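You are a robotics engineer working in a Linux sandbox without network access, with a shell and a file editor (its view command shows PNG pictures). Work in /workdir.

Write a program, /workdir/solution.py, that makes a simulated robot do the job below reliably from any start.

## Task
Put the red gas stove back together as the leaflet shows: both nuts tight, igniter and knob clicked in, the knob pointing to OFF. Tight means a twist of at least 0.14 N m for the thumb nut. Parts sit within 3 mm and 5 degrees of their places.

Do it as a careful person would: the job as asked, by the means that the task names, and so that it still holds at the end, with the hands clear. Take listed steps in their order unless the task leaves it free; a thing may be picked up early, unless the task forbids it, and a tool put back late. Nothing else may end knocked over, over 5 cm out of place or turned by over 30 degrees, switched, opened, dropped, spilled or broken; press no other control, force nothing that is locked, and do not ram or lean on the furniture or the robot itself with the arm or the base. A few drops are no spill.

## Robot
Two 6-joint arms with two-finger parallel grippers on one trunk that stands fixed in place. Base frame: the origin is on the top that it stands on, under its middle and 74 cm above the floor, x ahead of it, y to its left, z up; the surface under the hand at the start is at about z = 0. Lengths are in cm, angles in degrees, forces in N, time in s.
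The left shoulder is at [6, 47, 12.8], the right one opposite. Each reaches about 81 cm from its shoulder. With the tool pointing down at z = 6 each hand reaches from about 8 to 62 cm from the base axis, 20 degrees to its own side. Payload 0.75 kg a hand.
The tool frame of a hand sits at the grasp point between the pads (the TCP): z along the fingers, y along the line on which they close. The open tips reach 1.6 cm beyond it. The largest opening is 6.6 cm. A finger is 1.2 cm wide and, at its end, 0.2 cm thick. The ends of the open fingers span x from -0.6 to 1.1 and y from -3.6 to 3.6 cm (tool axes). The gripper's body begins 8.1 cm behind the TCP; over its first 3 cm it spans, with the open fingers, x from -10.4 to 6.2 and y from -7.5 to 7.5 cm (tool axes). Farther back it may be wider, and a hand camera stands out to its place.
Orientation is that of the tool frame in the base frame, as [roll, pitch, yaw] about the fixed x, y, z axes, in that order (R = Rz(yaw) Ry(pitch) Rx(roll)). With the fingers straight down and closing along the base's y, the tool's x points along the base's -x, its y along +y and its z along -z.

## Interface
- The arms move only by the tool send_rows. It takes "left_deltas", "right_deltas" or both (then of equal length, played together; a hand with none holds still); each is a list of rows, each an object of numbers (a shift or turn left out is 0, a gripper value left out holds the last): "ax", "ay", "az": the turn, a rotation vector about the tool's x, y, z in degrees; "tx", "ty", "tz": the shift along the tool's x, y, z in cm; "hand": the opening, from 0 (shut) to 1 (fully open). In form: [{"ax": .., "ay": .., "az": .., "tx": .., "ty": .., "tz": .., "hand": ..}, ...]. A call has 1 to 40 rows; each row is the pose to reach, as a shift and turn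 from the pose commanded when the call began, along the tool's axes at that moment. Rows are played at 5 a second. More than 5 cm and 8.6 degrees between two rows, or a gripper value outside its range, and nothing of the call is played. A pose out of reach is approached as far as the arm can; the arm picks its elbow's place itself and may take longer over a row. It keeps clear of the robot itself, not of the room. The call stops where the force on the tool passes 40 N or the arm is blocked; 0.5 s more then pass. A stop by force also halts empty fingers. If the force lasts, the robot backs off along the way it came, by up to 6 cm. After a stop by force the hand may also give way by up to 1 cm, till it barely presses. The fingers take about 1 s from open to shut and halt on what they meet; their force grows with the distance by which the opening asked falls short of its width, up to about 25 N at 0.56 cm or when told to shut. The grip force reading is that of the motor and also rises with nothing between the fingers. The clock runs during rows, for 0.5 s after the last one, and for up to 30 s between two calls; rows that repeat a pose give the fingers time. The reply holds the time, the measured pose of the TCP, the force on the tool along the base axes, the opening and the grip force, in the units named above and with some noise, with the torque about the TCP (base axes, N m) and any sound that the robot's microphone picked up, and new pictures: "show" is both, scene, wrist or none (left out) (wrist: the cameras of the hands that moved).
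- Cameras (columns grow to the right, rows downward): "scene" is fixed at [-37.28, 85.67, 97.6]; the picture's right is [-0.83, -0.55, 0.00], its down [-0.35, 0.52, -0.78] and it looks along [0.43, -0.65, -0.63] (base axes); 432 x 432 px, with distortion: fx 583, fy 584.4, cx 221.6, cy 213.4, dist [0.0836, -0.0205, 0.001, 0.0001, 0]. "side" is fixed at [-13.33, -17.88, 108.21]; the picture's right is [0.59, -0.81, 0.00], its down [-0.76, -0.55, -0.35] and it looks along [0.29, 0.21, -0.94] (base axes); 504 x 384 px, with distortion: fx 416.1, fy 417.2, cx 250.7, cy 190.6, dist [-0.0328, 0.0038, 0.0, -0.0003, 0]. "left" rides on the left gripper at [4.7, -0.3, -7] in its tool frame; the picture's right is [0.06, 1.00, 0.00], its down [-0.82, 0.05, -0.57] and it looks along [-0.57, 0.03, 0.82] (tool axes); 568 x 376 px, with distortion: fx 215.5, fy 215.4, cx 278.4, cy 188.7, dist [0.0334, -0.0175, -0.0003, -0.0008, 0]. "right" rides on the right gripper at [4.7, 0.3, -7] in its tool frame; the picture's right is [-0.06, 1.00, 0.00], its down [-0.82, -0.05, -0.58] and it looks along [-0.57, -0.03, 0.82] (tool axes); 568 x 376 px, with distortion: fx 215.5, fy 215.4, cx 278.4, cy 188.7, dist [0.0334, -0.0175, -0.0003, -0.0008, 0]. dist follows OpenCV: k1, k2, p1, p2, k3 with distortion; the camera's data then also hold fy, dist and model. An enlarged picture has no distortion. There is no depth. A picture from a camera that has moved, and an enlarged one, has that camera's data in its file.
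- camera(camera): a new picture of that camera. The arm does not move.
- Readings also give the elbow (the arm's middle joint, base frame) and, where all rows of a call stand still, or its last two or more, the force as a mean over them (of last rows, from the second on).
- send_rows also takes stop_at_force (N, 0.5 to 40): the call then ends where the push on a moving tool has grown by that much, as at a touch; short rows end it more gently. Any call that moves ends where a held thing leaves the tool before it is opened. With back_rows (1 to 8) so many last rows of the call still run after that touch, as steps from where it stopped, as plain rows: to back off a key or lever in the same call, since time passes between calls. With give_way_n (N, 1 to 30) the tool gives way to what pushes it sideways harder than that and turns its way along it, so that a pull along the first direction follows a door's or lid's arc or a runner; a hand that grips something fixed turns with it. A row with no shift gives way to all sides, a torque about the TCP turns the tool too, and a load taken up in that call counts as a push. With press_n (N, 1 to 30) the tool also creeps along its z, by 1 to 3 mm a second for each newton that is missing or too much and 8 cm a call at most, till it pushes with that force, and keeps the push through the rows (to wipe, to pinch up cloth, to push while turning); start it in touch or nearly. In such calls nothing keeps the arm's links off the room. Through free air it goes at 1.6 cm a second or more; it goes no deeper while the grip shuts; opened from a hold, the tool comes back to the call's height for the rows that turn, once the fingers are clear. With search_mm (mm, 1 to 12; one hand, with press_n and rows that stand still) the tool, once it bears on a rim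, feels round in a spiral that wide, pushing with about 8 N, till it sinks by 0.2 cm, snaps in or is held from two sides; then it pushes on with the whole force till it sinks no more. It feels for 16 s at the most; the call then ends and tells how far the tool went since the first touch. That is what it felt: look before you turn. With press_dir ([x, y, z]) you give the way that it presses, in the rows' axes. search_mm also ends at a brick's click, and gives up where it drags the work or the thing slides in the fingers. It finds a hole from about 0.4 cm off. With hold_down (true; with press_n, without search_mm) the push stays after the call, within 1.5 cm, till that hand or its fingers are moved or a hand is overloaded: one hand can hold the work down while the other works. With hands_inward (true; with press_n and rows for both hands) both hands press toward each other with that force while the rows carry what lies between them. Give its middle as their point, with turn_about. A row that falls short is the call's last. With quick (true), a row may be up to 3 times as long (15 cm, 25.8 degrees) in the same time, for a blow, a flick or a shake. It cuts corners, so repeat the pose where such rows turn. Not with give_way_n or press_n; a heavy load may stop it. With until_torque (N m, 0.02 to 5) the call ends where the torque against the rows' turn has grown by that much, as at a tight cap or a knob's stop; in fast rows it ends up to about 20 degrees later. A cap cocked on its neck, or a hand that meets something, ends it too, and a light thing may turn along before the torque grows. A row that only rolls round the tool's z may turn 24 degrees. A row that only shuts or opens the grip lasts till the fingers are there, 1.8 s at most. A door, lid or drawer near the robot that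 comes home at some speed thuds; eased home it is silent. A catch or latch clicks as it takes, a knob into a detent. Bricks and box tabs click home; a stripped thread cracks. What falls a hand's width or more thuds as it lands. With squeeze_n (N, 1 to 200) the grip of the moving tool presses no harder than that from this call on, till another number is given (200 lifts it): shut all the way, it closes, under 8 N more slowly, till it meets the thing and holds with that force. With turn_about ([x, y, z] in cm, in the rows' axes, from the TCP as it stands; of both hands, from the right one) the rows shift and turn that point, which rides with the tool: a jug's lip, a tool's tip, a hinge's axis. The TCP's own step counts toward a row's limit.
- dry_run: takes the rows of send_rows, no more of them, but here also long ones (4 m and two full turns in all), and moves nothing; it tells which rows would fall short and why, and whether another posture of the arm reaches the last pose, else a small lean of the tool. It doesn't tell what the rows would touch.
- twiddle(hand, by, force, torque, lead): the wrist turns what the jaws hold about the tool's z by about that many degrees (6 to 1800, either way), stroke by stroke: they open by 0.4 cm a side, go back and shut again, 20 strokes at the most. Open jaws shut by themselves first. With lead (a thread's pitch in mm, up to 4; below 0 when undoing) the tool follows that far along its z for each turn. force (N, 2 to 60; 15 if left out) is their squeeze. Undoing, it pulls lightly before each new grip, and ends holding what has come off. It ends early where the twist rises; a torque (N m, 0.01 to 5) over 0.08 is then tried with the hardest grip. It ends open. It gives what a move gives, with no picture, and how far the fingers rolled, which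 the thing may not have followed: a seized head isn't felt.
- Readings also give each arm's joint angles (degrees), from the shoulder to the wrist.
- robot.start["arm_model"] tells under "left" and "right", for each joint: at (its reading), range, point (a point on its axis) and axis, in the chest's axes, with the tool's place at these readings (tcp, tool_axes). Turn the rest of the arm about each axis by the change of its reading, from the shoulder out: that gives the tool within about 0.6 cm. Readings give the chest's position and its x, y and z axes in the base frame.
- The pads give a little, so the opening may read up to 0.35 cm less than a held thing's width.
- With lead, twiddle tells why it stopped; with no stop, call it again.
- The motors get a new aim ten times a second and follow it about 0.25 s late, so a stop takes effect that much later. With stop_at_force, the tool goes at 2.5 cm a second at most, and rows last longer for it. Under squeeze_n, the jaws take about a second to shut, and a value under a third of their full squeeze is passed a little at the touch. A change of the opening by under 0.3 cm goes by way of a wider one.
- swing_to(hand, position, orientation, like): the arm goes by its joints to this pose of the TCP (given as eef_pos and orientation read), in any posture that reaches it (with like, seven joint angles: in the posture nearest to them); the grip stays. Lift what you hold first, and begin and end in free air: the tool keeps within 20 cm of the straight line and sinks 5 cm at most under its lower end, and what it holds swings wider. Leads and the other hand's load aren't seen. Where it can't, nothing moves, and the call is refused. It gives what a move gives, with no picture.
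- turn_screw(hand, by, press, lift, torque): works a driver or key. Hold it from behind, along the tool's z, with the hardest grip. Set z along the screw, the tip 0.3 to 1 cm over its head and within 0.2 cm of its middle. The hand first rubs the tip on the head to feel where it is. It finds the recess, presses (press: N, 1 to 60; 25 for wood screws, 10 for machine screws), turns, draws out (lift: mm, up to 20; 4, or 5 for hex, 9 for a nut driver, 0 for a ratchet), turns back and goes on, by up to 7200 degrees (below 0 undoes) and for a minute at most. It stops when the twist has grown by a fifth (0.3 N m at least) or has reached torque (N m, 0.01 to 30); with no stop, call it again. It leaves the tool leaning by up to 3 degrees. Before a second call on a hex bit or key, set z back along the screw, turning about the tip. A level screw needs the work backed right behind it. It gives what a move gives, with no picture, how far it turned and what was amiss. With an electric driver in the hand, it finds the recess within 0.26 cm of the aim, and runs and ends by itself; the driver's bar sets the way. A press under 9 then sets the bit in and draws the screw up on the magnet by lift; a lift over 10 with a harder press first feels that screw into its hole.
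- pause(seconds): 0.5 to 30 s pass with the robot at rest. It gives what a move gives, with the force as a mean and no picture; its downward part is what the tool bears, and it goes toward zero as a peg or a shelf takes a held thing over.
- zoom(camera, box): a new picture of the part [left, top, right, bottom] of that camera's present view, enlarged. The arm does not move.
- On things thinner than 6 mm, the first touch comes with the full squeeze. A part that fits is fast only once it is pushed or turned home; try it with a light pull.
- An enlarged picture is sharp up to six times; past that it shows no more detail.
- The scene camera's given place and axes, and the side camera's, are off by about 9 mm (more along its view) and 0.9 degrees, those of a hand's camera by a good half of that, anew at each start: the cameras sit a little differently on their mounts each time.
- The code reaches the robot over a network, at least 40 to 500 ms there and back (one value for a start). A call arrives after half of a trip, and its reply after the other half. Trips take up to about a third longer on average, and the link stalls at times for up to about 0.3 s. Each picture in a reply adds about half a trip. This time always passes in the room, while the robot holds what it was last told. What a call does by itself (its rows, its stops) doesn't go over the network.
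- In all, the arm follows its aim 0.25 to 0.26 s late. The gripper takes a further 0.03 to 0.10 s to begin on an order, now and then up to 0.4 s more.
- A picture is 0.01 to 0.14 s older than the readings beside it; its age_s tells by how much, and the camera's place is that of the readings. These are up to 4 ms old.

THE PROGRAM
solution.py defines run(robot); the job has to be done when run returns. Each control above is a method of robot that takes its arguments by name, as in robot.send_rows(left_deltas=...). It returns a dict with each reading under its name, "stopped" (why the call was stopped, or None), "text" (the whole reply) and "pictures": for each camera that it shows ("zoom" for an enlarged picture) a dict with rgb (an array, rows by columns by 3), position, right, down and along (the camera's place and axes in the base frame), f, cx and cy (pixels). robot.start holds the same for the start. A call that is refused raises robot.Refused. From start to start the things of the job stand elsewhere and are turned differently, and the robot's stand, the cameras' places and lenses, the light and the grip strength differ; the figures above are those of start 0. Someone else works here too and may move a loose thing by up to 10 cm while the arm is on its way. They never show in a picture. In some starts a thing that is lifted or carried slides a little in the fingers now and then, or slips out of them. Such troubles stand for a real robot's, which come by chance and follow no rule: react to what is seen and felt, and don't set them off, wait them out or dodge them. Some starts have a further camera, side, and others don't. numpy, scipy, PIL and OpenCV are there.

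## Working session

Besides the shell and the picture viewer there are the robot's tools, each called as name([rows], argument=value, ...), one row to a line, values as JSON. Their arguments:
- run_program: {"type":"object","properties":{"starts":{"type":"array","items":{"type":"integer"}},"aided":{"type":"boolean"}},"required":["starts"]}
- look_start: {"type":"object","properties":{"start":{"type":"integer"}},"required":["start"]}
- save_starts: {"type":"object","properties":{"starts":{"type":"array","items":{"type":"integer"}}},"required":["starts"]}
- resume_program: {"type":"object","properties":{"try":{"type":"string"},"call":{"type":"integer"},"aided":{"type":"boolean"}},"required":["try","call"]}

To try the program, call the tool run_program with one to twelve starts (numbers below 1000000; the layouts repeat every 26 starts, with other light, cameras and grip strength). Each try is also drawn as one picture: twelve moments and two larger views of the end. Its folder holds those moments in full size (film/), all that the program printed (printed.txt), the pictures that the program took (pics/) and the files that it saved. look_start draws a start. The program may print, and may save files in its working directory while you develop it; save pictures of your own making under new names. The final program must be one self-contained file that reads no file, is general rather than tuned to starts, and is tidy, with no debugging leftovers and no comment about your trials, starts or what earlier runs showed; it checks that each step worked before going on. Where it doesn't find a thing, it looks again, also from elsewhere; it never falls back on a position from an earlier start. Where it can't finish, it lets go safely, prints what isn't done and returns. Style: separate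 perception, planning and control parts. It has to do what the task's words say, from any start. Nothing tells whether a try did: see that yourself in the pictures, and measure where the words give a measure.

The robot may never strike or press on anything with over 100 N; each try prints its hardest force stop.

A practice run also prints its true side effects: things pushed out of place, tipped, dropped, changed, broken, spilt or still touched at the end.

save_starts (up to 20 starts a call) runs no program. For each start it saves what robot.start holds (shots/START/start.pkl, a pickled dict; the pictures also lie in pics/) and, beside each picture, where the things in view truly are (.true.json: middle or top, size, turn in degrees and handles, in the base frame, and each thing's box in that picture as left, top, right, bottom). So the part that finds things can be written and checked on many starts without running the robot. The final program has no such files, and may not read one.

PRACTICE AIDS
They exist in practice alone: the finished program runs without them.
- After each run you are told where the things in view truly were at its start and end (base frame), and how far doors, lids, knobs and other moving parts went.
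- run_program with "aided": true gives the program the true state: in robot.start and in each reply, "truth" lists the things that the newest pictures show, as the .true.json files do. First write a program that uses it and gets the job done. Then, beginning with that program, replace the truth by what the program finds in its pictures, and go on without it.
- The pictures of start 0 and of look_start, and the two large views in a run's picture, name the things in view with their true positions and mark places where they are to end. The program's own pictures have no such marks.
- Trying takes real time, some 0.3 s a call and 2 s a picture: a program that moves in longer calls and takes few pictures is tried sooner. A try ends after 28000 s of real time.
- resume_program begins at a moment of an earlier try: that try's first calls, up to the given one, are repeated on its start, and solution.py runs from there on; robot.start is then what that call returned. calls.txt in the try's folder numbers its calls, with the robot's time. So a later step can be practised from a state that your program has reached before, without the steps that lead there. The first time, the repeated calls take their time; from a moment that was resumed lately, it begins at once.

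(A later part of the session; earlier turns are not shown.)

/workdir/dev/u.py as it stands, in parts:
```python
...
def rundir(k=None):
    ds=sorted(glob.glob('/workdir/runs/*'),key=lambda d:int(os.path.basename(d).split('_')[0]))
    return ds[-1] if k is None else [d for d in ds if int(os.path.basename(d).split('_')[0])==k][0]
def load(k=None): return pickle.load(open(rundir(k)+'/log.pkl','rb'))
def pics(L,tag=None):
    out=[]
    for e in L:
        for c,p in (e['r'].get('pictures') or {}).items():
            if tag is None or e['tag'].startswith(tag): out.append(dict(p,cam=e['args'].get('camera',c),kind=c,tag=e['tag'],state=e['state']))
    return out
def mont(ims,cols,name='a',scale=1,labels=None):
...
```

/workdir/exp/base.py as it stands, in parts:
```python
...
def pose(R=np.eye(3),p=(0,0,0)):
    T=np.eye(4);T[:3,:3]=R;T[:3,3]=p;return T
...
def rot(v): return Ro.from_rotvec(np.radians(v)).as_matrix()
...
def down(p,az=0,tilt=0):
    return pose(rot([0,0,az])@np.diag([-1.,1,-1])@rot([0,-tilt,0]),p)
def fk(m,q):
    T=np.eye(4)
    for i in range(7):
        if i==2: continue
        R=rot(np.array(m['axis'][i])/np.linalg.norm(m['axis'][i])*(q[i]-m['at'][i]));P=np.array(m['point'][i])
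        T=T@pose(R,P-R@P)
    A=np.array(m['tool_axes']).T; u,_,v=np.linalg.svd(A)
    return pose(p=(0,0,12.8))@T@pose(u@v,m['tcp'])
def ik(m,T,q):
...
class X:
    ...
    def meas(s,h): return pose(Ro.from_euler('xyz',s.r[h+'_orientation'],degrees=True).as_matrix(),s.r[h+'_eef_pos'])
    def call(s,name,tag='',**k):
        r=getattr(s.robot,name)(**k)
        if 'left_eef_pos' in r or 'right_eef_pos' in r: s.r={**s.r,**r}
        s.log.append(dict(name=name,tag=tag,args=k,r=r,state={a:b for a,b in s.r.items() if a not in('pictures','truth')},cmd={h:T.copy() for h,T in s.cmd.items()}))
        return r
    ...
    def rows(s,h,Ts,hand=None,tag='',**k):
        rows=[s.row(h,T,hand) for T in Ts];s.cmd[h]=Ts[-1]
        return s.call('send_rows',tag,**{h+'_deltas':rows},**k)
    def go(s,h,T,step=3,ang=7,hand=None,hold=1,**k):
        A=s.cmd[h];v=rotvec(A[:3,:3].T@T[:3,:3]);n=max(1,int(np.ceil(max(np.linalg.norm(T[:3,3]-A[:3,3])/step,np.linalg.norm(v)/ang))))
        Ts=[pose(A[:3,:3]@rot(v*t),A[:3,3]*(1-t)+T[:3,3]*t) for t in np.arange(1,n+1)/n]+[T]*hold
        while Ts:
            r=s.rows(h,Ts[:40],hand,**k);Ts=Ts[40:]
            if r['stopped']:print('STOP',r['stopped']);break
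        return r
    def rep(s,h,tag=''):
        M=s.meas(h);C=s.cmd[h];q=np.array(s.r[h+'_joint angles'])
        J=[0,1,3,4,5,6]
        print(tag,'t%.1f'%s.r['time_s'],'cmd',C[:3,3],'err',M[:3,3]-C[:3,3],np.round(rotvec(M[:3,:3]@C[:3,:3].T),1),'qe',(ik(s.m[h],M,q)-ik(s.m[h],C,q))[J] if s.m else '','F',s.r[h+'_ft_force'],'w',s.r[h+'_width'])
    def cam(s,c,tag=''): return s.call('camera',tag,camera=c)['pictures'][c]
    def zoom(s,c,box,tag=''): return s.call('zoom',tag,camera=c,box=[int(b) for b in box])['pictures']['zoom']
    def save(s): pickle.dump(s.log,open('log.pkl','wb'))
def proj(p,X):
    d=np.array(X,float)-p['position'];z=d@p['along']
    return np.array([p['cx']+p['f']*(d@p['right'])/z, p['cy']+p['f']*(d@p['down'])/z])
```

View /workdir/view/a.png

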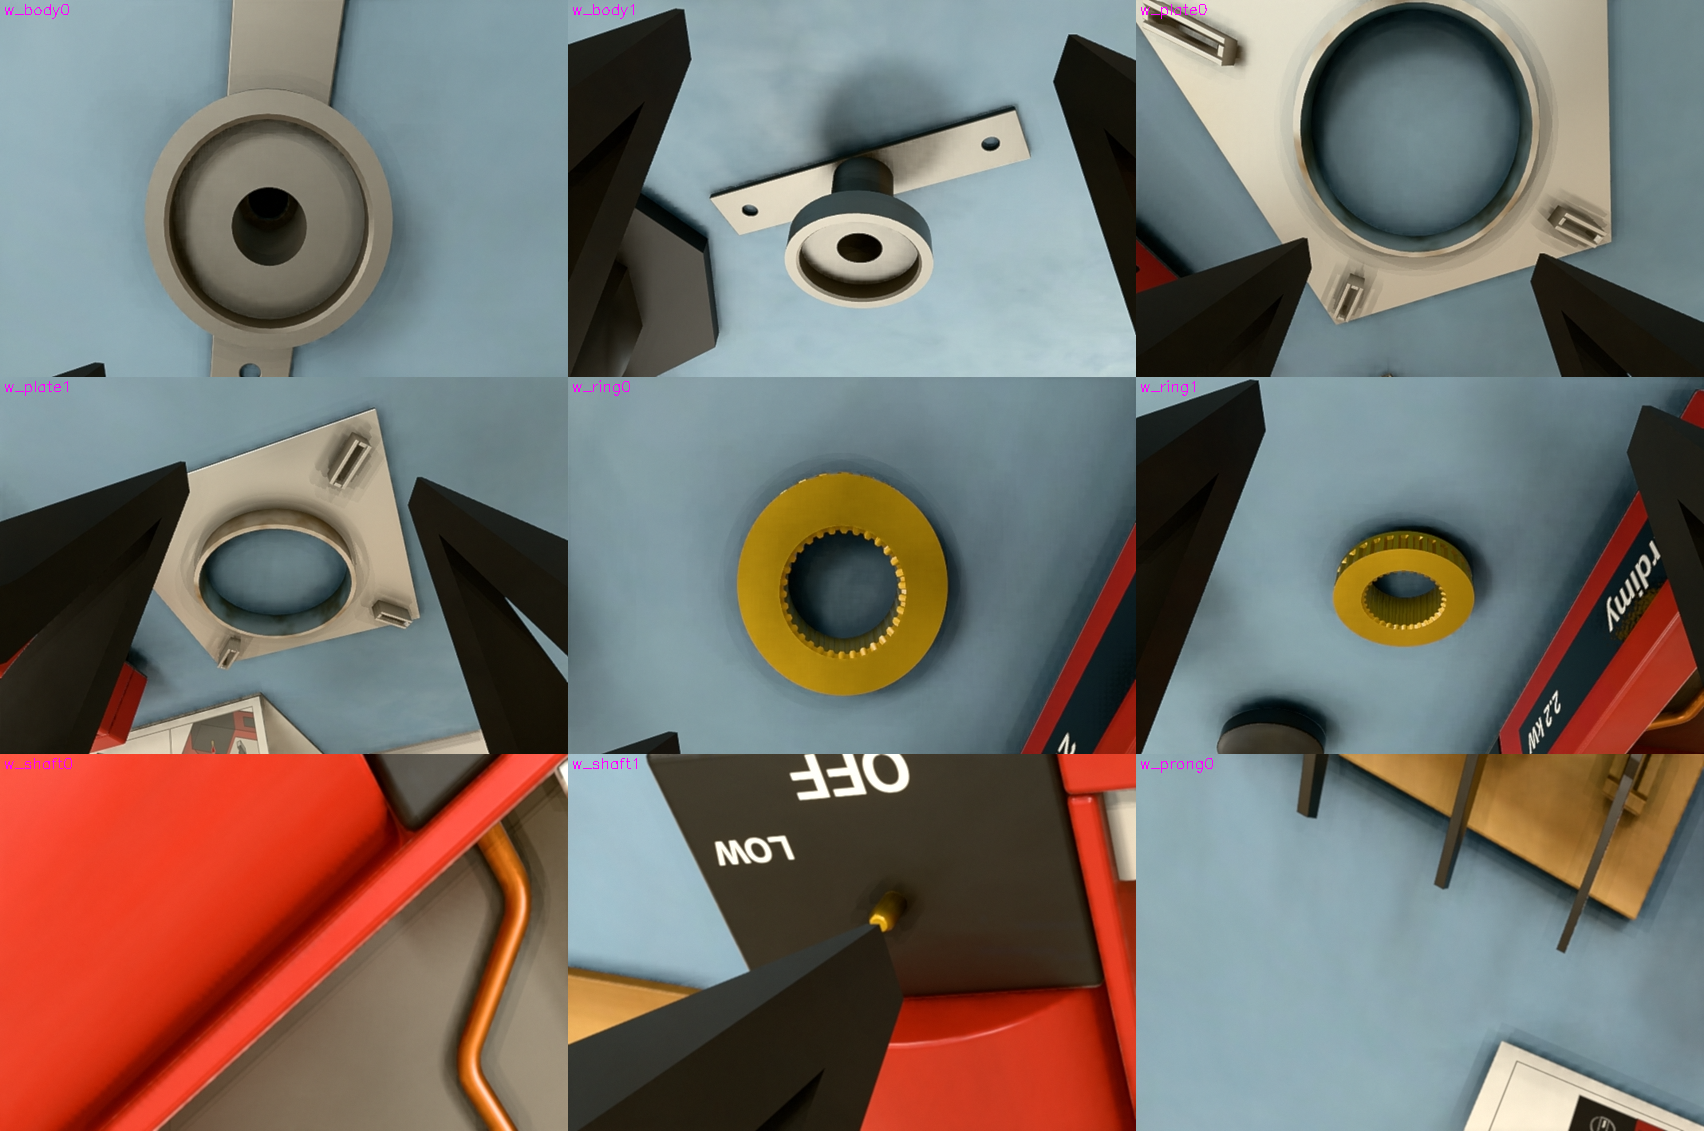

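View /workdir/view/b.png

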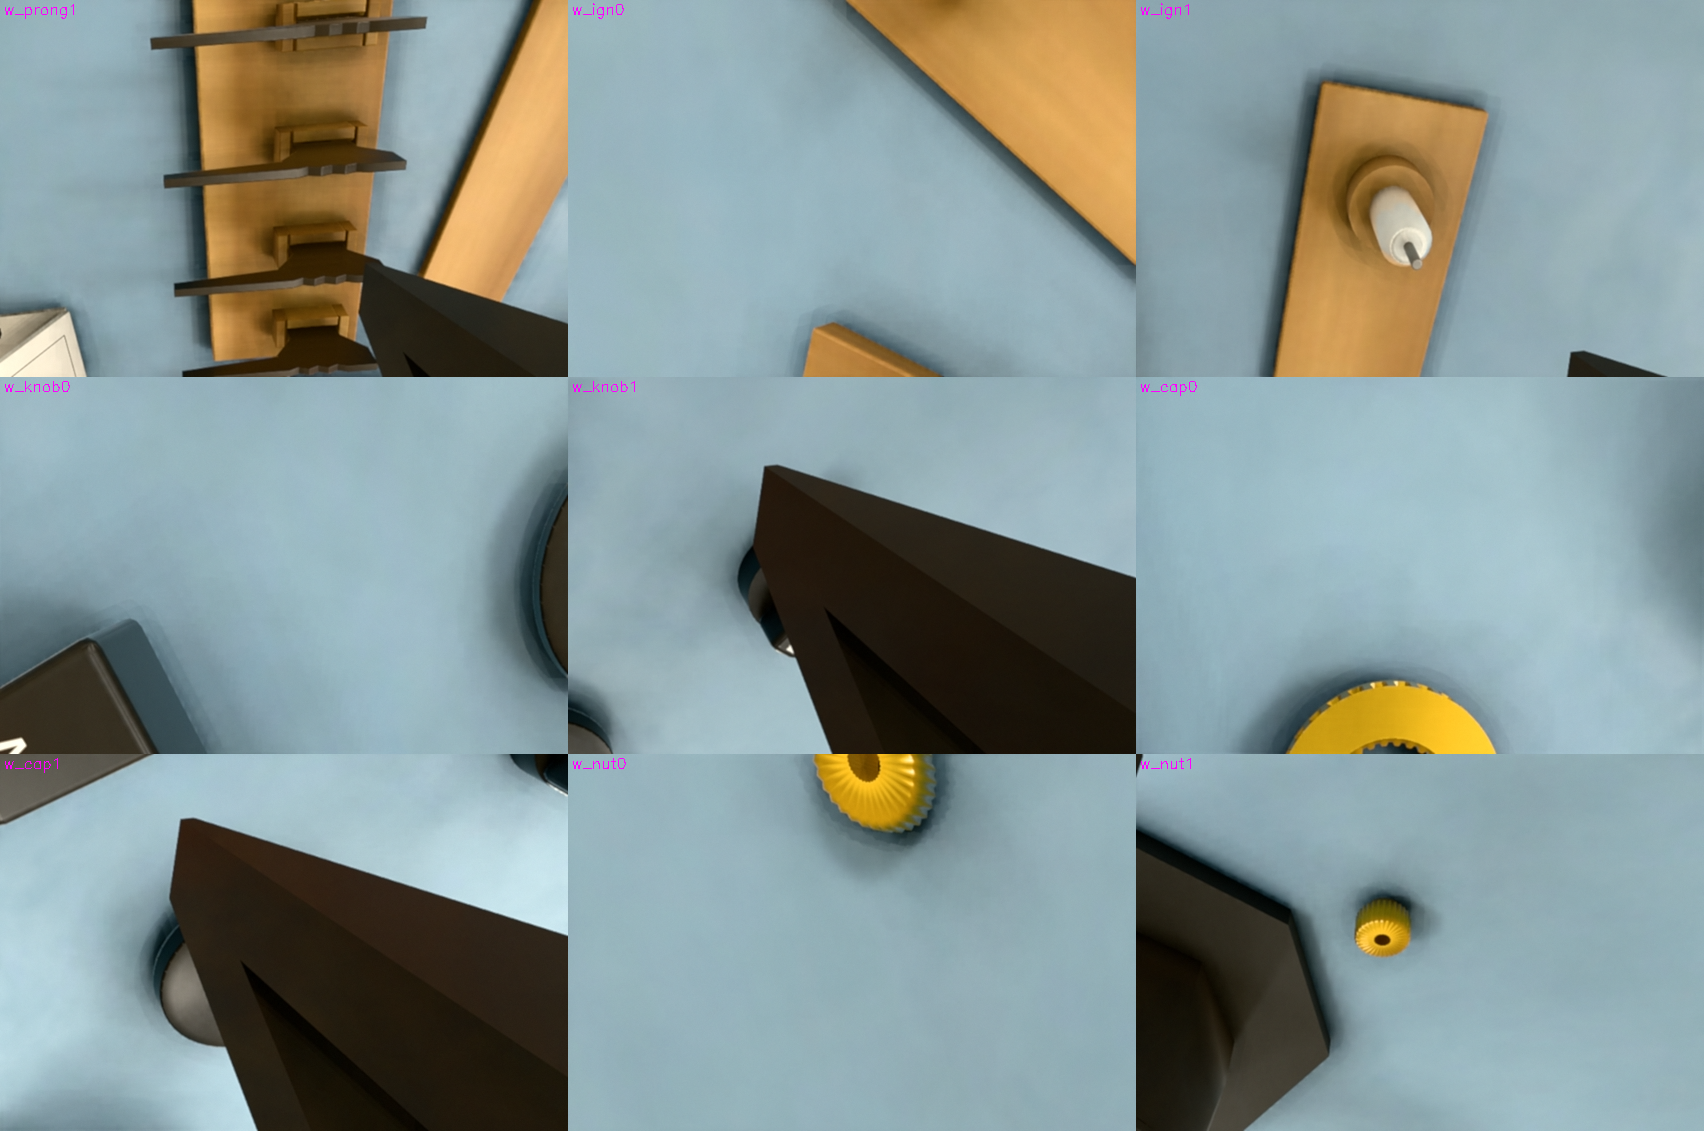

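View /workdir/view/c.png

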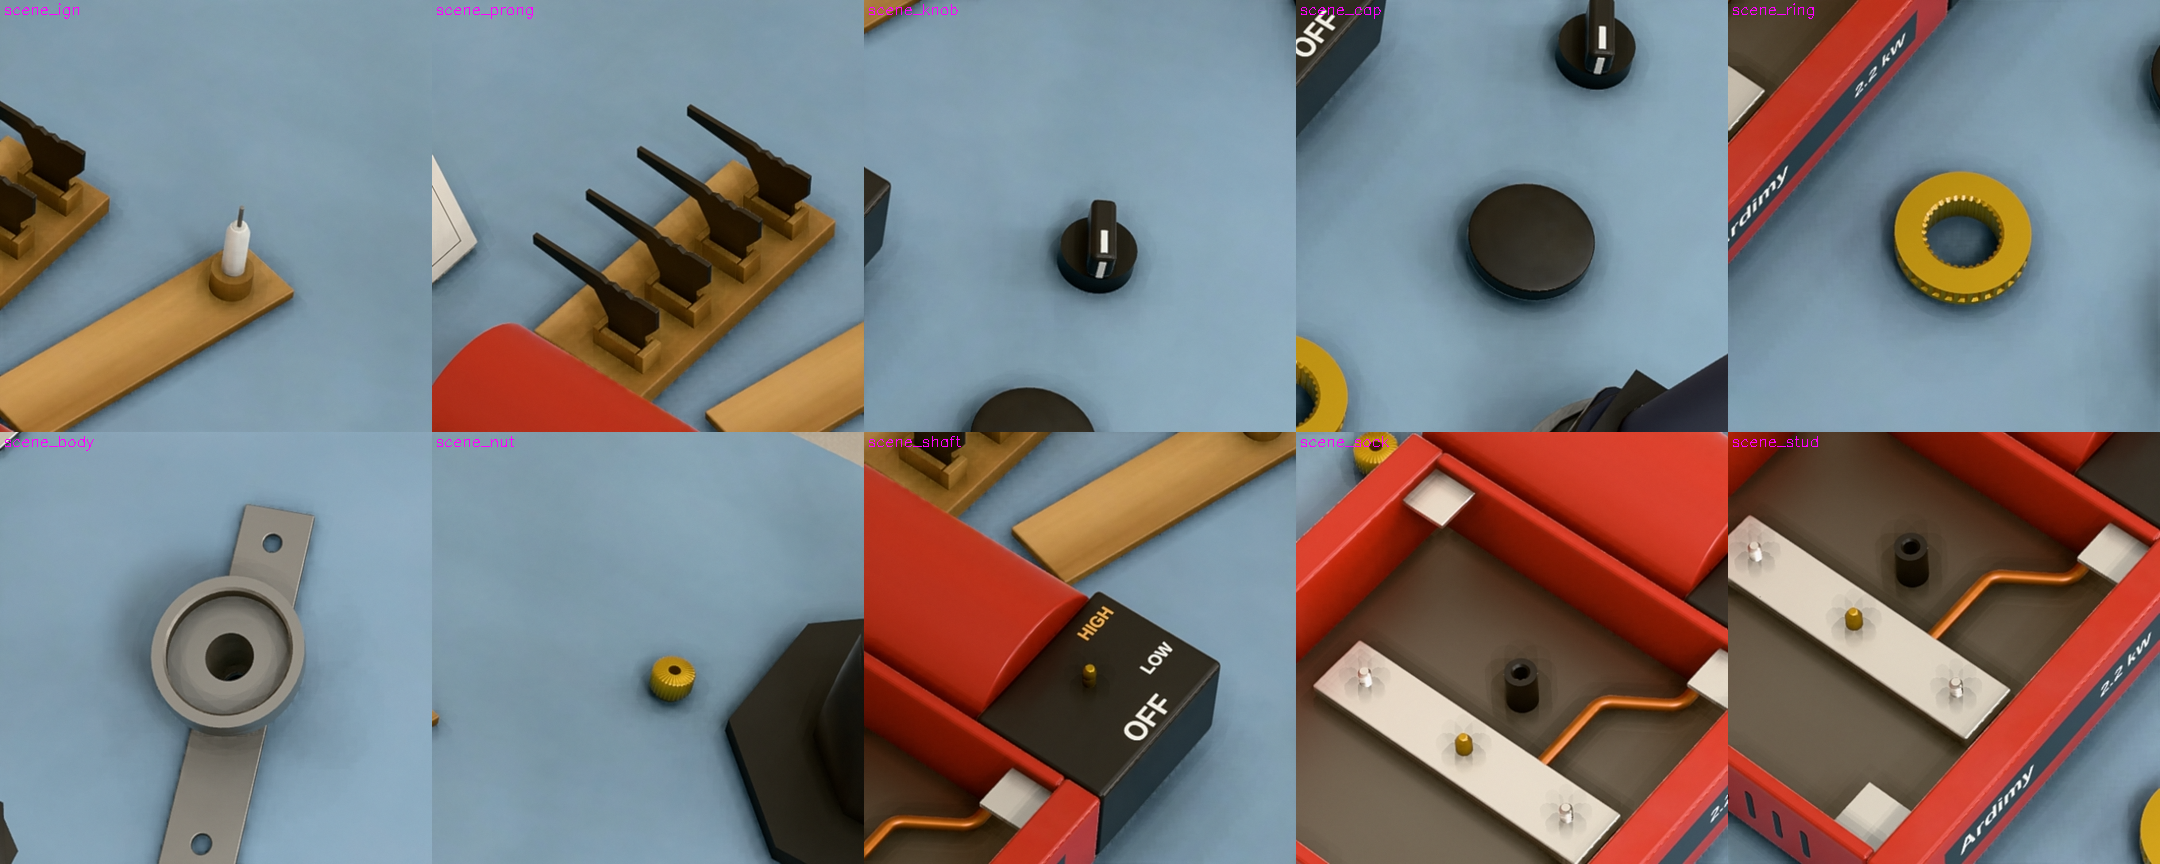

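```bash
cd /workdir/dev; python3 -c "
from u import *
L=load()
for e in L[70:]:
    if e['name']=='send_rows':
        h='right' if 'right_deltas' in e['args'] else 'left'
        r=e['r'];print(h,e['cmd'][h][:3,3],r[h+'_eef_pos'],r[h+'_orientation'],r[h+'_joint angles'][-1],r['stopped'],[l for l in r['text'].split('\n') if not l.startswith(('left_','right_','chest','time')) and 'allow' not in l])
" | tail -22; head -c 1500 ../runs/006_start8/printed.txt
```

```text
right [30.  2. 12.] [30.12, 1.66, 11.76] [179.6, -0.5, -30.5] -85.8 None []
right [30.  0. 20.] [29.84, 0.13, 18.58] [178.1, 0.8, 9.9] -126.8 None []
right [30.  0. 20.] [30.04, 0.12, 19.26] [179.7, -1.4, -79.7] -37.3 None []
right [33.  0. 14.] [32.92, -0.04, 13.89] [-179.3, 0.1, -179.5] 59.8 None []
right [30. -4. 14.] [30.14, -4.12, 12.14] [-177.8, 1.4, 130.0] 110.8 None []
right [25. -8. 20.] [25.26, -7.76, 18.63] [-178.4, -1.4, -150.6] 34.6 None []
right [33.  4. 14.] [32.61, 3.65, 13.63] [-179.5, 24.1, -120.0] 3.6 None []
right [ 35. -15.  22.] [35.19, -14.77, 20.71] [179.2, 8.6, -90.1] -45.7 None []
right [33.  0. 20.] [32.95, -0.21, 19.77] [-179.5, -0.5, -124.9] 4.9 None []
right [27.    -9.268 13.   ] [32.93, -0.19, 18.47] [-179.4, -1.9, -124.9] 5.0 None ['right hand out of reach, approached as far as the arm can: row 1 (row 1: joint 3 at its end (1 is at the shoulder); short by 2.2 cm and 1.0 degrees)']
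right [ 16. -11.  13.] [21.97, -1.08, 17.99] [-177.0, -0.4, 175.3] 75.6 None []
right [ 45.632 -24.5    11.   ] [49.72, -17.22, 17.78] [-179.6, -0.5, -154.9] 9.1 None []
right [ 43.9 -35.5  11. ] [47.46, -27.58, 16.46] [178.1, -1.5, -94.6] -60.1 None []
right [ 32.532 -31.4    11.   ] [36.64, -22.91, 16.92] [-179.2, -1.9, -154.7] 13.0 None []
right [ 30.8 -42.4  11. ] [33.8, -33.59, 17.51] [178.8, -1.1, -95.1] -58.9 None []
right [ 14.584 -19.021  11.   ] [19.52, -9.38, 17.64] [-179.6, -0.5, -114.7] 5.0 None []
right [ 23.297 -24.32   11.   ] [27.79, -15.03, 16.9] [178.0, 0.0, -24.9] -99.1 None []
right [10.947 -8.03  11.   ] [16.84, 2.09, 17.39] [-179.6, -0.8, -104.8] 2.4 None []
right [ 19.997 -13.42   11.   ] [25.3, -3.75, 16.0] [177.5, -0.6, -24.9] -88.9 None []
right [ 21.779 -42.716  11.   ] [24.9, -32.96, 17.75] [-179.4, -0.6, -164.4] 21.3 None []
right [ 22. -36.  14.] [25.38, -26.84, 20.87] [-179.7, 0.4, 145.2] 81.2 None []
right [ 19.9 -33.4  11. ] [23.61, -23.86, 18.27] [179.5, 0.3, 85.2] 147.9 None []
view t9.4 cmd [33.  4. 20.] err [ 0.03  0.28 -0.4 ] [1.1 0.2 0.2] qe [-0.02  0.21  0.42 -0.45  0.39  0.1 ] F [-8.5, 14.9, -6.0] w 6.58
view t11.1 cmd [36.  4. 12.] err [-0.08  0.06  0.21] [ 0.6 -0.1  0.1] qe [ 0.19  0.09 -0.56 -0.4   0.87  0.3 ] F [2.3, -2.6, 4.0] w 6.58
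view t12.8 cmd [30.  0. 12.] err [ 0.01  0.23 -0.22] [1.2 0.1 0.1] qe [ 0.05  0.49 -0.44 -0.45  1.02  0.16] F [-6.3, 12.3, -2.5] w 6.58
view t15.3 cmd [33.  4. 12.] err [-0.07  0.03 -1.98] [2.7 1.4 0.2] qe [ 0.15  2.87 -1.08 -0.26  1.2   0.41] F [8.0, -14.4, 1.3] w 6.58
view t18.0 cmd [33.  6. 12.] err [-0.05  0.02 -1.75] [2.6 1.1 0.4] qe [ 0.21  2.64 -0.98 -0.44  1.13  0.69] F [8.4, -12.4, 1.4] w 6.58
view t20.8 cmd [28.  4. 12.] err [ 0.14  0.19 -1.73] [2.8 0.9 0.7] qe [-0.07  2.57 -0.84 -0.43  1.16  0.66] F [7.5, -12.7, 0.7] w 6.58
view t23.5 cmd [33.  4. 20.] err [-0.35  0.   -0.24] [ 0.9  0.1 -0.3] qe [ 0.5   0.15  0.22 -0.43  0.42  0.13] F [-9.3, 14.6, -7.3] w 6.58
view t26.2 cmd [33.  4. 20.] err [-0.1   0.   -0.24] [ 0.9  0.  -0.2] qe [ 0.27  0.58 -0.53 -0.46  0.75 -0.01] F [-6.3, 9.2, -3.5] w 6.58
view t29.7 cmd [33.  4. 14.] err [-0.04 -0.01 -1.07] [ 2.   0.6 -0.2] qe [ 0.26  1.89 -1.15 -0.54  1.33  0.06] F [5.9, -11.1, 2.9] w 6.58
view t32.4 cmd [33.  8. 14.] err [ 0.03 -0.12 -1.62] [ 2.4  1.3 -0.2] qe [ 0.19  2.71 -1.21 -0.32  1.18  0.03] F [7.7, -12.2, 0.9] w 6.58
view t35.1 cmd [33.  8. 14.] err [-0.02 -0.02 -1.58] [2.2 1.1 0. ] qe [ 0.17  2.31 -0.64 -0.33  0.81  0.24] F [3.9, -8.3, 0.2] w 6.58
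```

```bash
cd /workdir; cat > exp/e3.py <<'E'
def run(robot):
    x=X(robot);rng=np.random.default_rng(0)
    for h in('left','right'): x.cmd[h]=pose(np.diag([-1.,1,-1]),x.cmd[h][:3,3])
    def zat(c,P,z,tag):
        p=x.cam(c,tag+'_full')
        u=proj(p,P);H,W=p['rgb'].shape[:2];w,hh=W/z,H/z
        l=np.clip(u[0]-w/2,0,W-w);t=np.clip(u[1]-hh/2,0,H-hh)
        x.zoom(c,[l,t,l+w,t+hh],tag)
    def swing(h,T):
        x.cmd[h]=T
        r=x.call('swing_to','swing',hand=h,position=list(T[:3,3]),orientation=list(Ro.from_matrix(T[:3,:3]).as_euler('xyz',degrees=True)));x.rep(h,'swing');return r
    try:
        h='left'
        r=swing(h,down((33,5,16),-55));print(r['text'])
        r=swing(h,down((33,5,16.2),-55))
        r=swing(h,x.meas(h))
        q0=ik(x.m[h],x.cmd[h],x.r[h+'_joint angles'])
        d=np.zeros(7);amp=np.array([.8,2.4,0,2,1,1.2,1]);v=np.ones(7)
        for i in range(50):
            d+=v*rng.uniform(.1,.5,7)*amp
            v=np.where(d>amp,-1,np.where(d<-amp,1,v))
            T=fk(x.m[h],q0+d);x.rows(h,[T]*(2 if i<35 else 4),tag='id');x.log[-1]['qc']=q0+d
            if i<24:x.cam(h,'id%d'%i)
        x.go(h,down((25,20,22),-60));x.go(h,down((35,45,25),0))
        h='right'
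        x.go(h,down((30,-20,22),50))
        for n,P,azs in [('shaft',(26,-11,7),(60,0)),('prong',(43.9,-25.5,3),(0,90)),('ign',(30.8,-32.4,3.5),(30,90)),('knob',(13.9,-20.9,1.4),(70,160)),('cap',(10.6,-10,.8),(80,160)),('nut',(19.9,-43.4,.8),(20,))]:
            for j,(back,z) in enumerate([(-2,11),(13,11)][:len(azs)]):
                az=azs[j];d=rot([0,0,az])[:,0]
                x.go(h,down(np.array(P)*[1,1,0]-back*d+[0,0,z+(3 if n=='shaft' else 0)],az));x.rep(h,n)
                zat(h,P,(2.5 if n=='prong' else 4),'w_%s%d'%(n,j))
    finally: x.save()
E
cat exp/base.py exp/e3.py > solution.py
```

```text
(no output)
```

run_program(starts=[8])

```text
start 8: the program ran to its end; ended at 116 s after 113 calls; force stops 0; side effects: none; picture: runs/007_start8/film.png
truly, at the start (base frame, cm): red stove case middle [33.0, 0.2, 4.3], turned -90.0 degrees; burner body middle [15.5, 29.5, 2.4], turned 28.0 degrees; drip plate middle [38.9, 30.2, 1.0], turned -6.0 degrees; flame ring middle [14.8, 3.3, 0.9], turned -76.0 degrees; burner cap middle [10.6, -10.0, 0.8], turned 152.0 degrees; pan prong middle [44.1, -19.5, 3.4], turned 177.0 degrees; pan prong middle [43.9, -23.5, 3.4], turned 177.0 degrees; pan prong middle [43.8, -27.5, 3.4], turned 177.0 degrees; pan prong middle [43.6, -31.5, 3.4], turned 177.0 degrees; igniter middle [30.8, -32.4, 3.6], turned -106.0 degrees; stove knob middle [13.9, -20.9, 1.4], turned -149.0 degrees; thumb nut middle [48.1, -6.2, 0.8], turned 138.0 degrees; thumb nut middle [19.9, -43.4, 0.8], turned -5.0 degrees; parts board middle [32.5, -26.7, 1.0], turned -106.0 degrees; prong rack middle [42.9, -25.5, 1.2], turned -93.0 degrees
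truly, at the end (base frame, cm): red stove case middle [33.0, 0.2, 4.3], turned -90.0 degrees; burner body middle [15.5, 29.5, 2.4], turned 28.0 degrees; drip plate middle [38.9, 30.2, 1.0], turned -6.0 degrees; flame ring middle [14.8, 3.3, 0.9], turned -76.0 degrees; burner cap middle [10.6, -10.0, 0.8], turned 152.0 degrees; pan prong middle [44.1, -19.5, 3.4], turned 177.0 degrees; pan prong middle [43.9, -23.5, 3.4], turned 177.0 degrees; pan prong middle [43.8, -27.5, 3.4], turned 177.0 degrees; pan prong middle [43.6, -31.5, 3.4], turned 177.0 degrees; igniter middle [30.8, -32.4, 3.6], turned -106.0 degrees; stove knob middle [13.9, -20.9, 1.4], turned -149.0 degrees; thumb nut middle [48.1, -6.2, 0.8], turned 138.0 degrees; thumb nut middle [19.9, -43.4, 0.8], turned -5.0 degrees; parts board middle [32.5, -26.7, 1.0], turned -106.0 degrees; prong rack middle [42.9, -25.5, 1.2], turned -93.0 degrees
orientation: [179.8, -1.5, 125.0]
left_ft_force: [-8.3, 11.9, -4.0]
left_wrist_torque: [0.18, 0.08, -0.03]
left_width: 6.58
left_grasp_force: 0.0
left_joint angles: [57.1, 29.9, 0.0, 61.1, -0.1, 90.6, 2.1]
left_elbow: [16.89, 30.13, 35.78]
right_eef_pos: [37.18, -38.72, 31.01]
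right_orientation: [-179.7, -0.4, -180.0]
right_ft_force: [0.9, 1.2, 1.8]
right_wrist_torque: [-0.04, 0.17, 0.01]
right_width: 6.6
right_grasp_force: 0.0
right_joint angles: [15.0, -4.8, 0.0, 79.7, -0.2, 105.5, 14.9]
right_elbow: [9.17, -45.73, 43.2]
chest position: [-0.01, -0.0, 12.78]
chest axes: [[1.0, 0.0, 0.0], [0.0, 1.0, 0.0], [0.0, 0.0, 1.0]]
swing t2.8 cmd [33.   5.  16.2] err [-0.03  0.28 -0.72] [ 1.2  0.6 -0. ] qe [-0.09  0.51  0.54 -0.15  0.26 -0.09] F [-7.0, 12.6, -4.1] w 6.58
swing t3.7 cmd [32.97  5.28 15.48] err [ 0.01 -0.08 -0.23] [ 0.1  0.1 -0. ] qe [ 0.04  0.27 -0.02  0.   -0.16  0.04] F [-0.1, 0.4, 2.4] w 6.58
shaft t77.5 cmd [27.   -9.27 14.  ] err [ 0.08 -0.66 -0.09] [-1.1  0.2 -0.2] qe [-0.35 -0.32  0.65 -0.39  0.67 -0.07] F [-4.5, -8.1, -1.4] w 6.6
shaft t80.7 cmd [ 13. -11.  14.] err [ 0.23 -0.09 -1.  ] [-1.9 -0.   0. ] qe [-0.18  1.64 -0.09 -0.38  0.32 -0.07] F [3.1, 9.5, 1.6] w 6.6
prong t84.6 cmd [ 45.9 -25.5  11. ] err [-0.26 -0.21  0.04] [-0.4  0.2  0. ] qe [ 0.04 -0.4   0.55 -0.27  0.22  0.1 ] F [-10.1, -4.5, -2.5] w 6.6
prong t88.5 cmd [ 43.9 -38.5  11. ] err [-0.08  0.07 -0.76] [-0.5  1.5 -0.2] qe [ 0.2   1.36 -0.33 -0.16  0.54  0.46] F [9.6, 2.7, -0.5] w 6.6
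ign t91.6 cmd [ 32.53 -31.4   11.  ] err [ 0.03 -0.22 -0.3 ] [-0.9  1.1  0.2] qe [-0.25  0.97 -0.45 -0.22  0.89 -0.36] F [8.3, 4.5, 1.0] w 6.6
ign t94.7 cmd [ 30.8 -45.4  11. ] err [ 0.04  0.01 -0.13] [ 0.   0.9 -0.1] qe [-0.03  0.8  -0.46  0.06  0.55  0.04] F [7.1, 0.5, -0.3] w 6.6
knob t98.3 cmd [ 14.58 -19.02  11.  ] err [-0.05 -0.33  0.07] [-0.6 -0.2 -0.1] qe [ 0.17 -0.33  0.21 -0.41  0.64  0.43] F [-0.7, -7.6, -1.7] w 6.6
knob t102.2 cmd [ 26.12 -25.35  11.  ] err [-0.3  -0.23  0.13] [-0.6 -0.1 -0.3] qe [ 0.43 -0.56  0.34 -0.51  0.58  0.94] F [-5.5, -4.3, -2.2] w 6.6
cap t105.9 cmd [10.95 -8.03 11.  ] err [ 0.13 -0.4  -0.26] [-0.6 -0.4  0. ] qe [-0.02 -0.18  0.78 -0.51 -0.08  0.15] F [-1.1, -9.2, -1.8] w 6.6
cap t109.7 cmd [ 22.82 -14.45  11.  ] err [ 0.01 -0.07 -0.85] [-1.8  0.4 -0. ] qe [ 0.16  1.58 -0.33 -0.45  0.51  0.33] F [2.7, 7.5, -0.2] w 6.6
nut t115.0 cmd [ 21.78 -42.72  11.  ] err [ 0.11 -0.04  0.18] [-0.  -0.   0.3] qe [-0.25  0.08 -0.41 -0.    0.33 -0.55] F [6.9, 3.3, 1.2] w 6.6
```

```bash
cd /workdir/dev; grep -v '^left_\|^right_\|^chest' $(ls -d ../runs/* | tail -1)/printed.txt | head -8; python3 -c "
from u import *
import sys; sys.path.insert(0,'../exp')
from base import *
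L=load()
P=[p for p in pics(L,'w_') if p['kind']=='zoom']; mont([p['rgb'] for p in P],4,labels=[p['tag'] for p in P])
m=pickle.load(open('../shots/8/start.pkl','rb'))['arm_model']['left']
E=[e for e in L if e['tag']=='id']
J=[0,1,3,4,5,6]
C=np.array([e['qc'] for e in E])[:,J];Q=np.array([e['r']['left_joint angles'] for e in E])[:,J]
W=np.zeros((420,6*300,3),np.uint8)+255
for j in range(6):
    c=C[:,j]-C[:,j].mean();q=Q[:,j]-C[:,j].mean();s=135/max(abs(c).max(),abs(q).max())
    pts=np.c_[j*300+150+c*s,200-q*s].astype(np.int32)
    cv2.polylines(W,[pts],False,(0,0,200));[cv2.circle(W,tuple(map(int,p)),2,(200,0,0) if k<35 else (0,150,0),-1) for k,p in enumerate(pts)]
    cv2.line(W,(j*300+15,335),(j*300+285,65),(150,150,150));cv2.putText(W,'range %.2f err %.2f..%.2f'%(135/s,(q-c).min(),(q-c).max()),(j*300+5,400),0,.5,(0,0,0))
mont([W],1,'b')
"
```

```text
swing t2.0 cmd [33.  5. 16.] err [-0.07  0.39 -0.64] [ 1.3  0.7 -0. ] qe [-0.12  0.41  0.56 -0.14  0.54 -0.12] F [-8.3, 11.9, -4.0] w 6.58
time_s: 2.0
swing t2.8 cmd [33.   5.  16.2] err [-0.03  0.28 -0.72] [ 1.2  0.6 -0. ] qe [-0.09  0.51  0.54 -0.15  0.26 -0.09] F [-7.0, 12.6, -4.1] w 6.58
swing t3.7 cmd [32.97  5.28 15.48] err [ 0.01 -0.08 -0.23] [ 0.1  0.1 -0. ] qe [ 0.04  0.27 -0.02  0.   -0.16  0.04] F [-0.1, 0.4, 2.4] w 6.58
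shaft t77.5 cmd [27.   -9.27 14.  ] err [ 0.08 -0.66 -0.09] [-1.1  0.2 -0.2] qe [-0.35 -0.32  0.65 -0.39  0.67 -0.07] F [-4.5, -8.1, -1.4] w 6.6
shaft t80.7 cmd [ 13. -11.  14.] err [ 0.23 -0.09 -1.  ] [-1.9 -0.   0. ] qe [-0.18  1.64 -0.09 -0.38  0.32 -0.07] F [3.1, 9.5, 1.6] w 6.6
prong t84.6 cmd [ 45.9 -25.5  11. ] err [-0.26 -0.21  0.04] [-0.4  0.2  0. ] qe [ 0.04 -0.4   0.55 -0.27  0.22  0.1 ] F [-10.1, -4.5, -2.5] w 6.6
prong t88.5 cmd [ 43.9 -38.5  11. ] err [-0.08  0.07 -0.76] [-0.5  1.5 -0.2] qe [ 0.2   1.36 -0.33 -0.16  0.54  0.46] F [9.6, 2.7, -0.5] w 6.6
```

View /workdir/view/a.png

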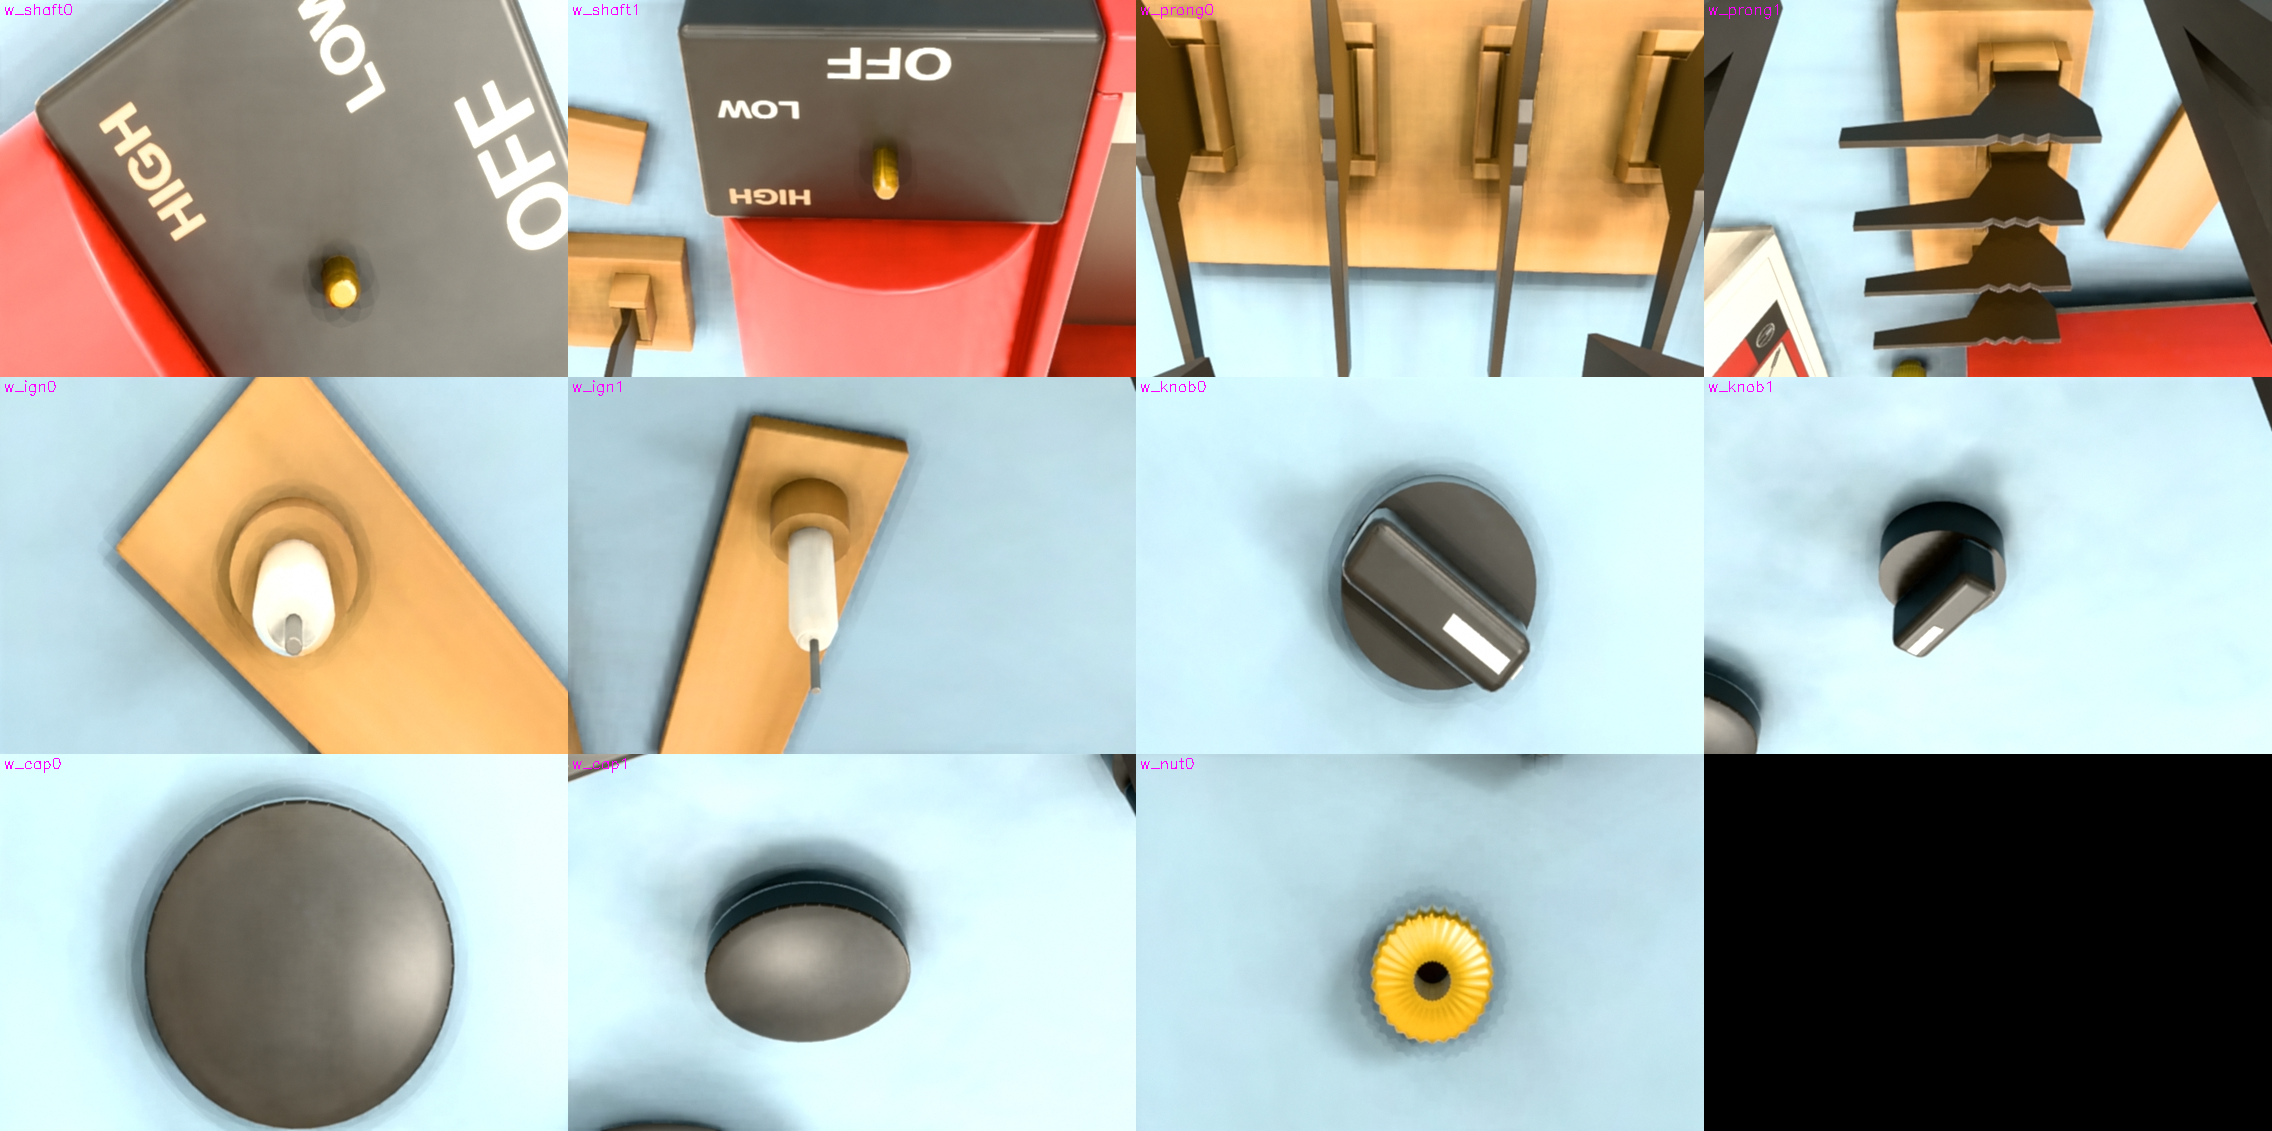

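View /workdir/view/b.png

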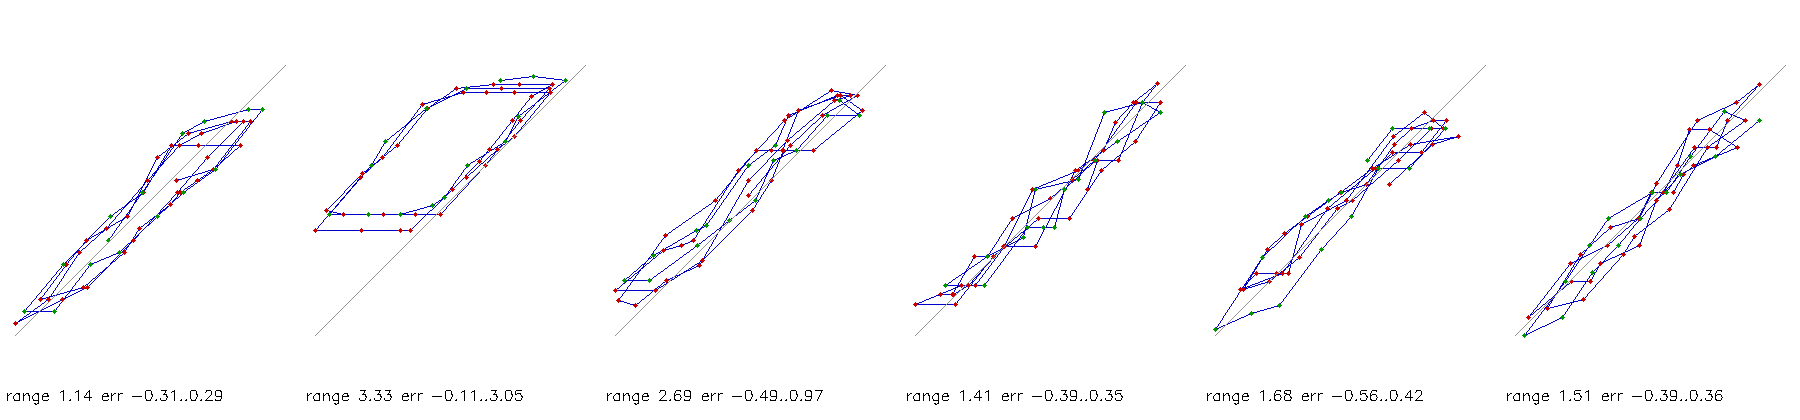

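```bash
cd /workdir
cd dev; cat > ortho.py <<'E'
from u import *
def ortho(p,c,yaw,z,xr,yr,s=40):
    X,Y=np.meshgrid(np.arange(xr[0],xr[1],1/s),np.arange(yr[1],yr[0],-1/s))
    a=np.radians(yaw);P=np.stack([c[0]+X*np.cos(a)-Y*np.sin(a),c[1]+X*np.sin(a)+Y*np.cos(a),X*0+z],-1)-p['position']
    d=P@p['along'];im=cv2.remap(p['rgb'],(p['cx']+p['f']*(P@p['right'])/d).astype('f4'),(p['cy']+p['f']*(P@p['down'])/d).astype('f4'),cv2.INTER_CUBIC)
    for x in range(int(xr[0]),int(xr[1])+1):
        for y in range(int(yr[0]),int(yr[1])+1):
            cv2.circle(im,(int((x-xr[0])*s),int((yr[1]-y)*s)),2 if x%5==0 and y%5==0 else 1,(0,255,0),-1)
    return im
def rd(run,n):
    import json
    p=json.load(open(rundir(run)+f'/pics/{n}.json'));p={k:np.array(v) if isinstance(v,list) else v for k,v in p.items()};p['rgb']=cv2.imread(rundir(run)+f'/pics/{n}.png')[:,:,::-1].copy();return p
if __name__=='__main__':
    mont([ortho(rd(3,'006_zoom'),(33,.2),-90,6,(-18,18),(-15,15),30),ortho(rd(3,'007_zoom'),(38.9,30.2),-6,1,(-12,12),(-12,12),37.5)],2)
E
python3 ortho.py
```

```text
(no output)
```

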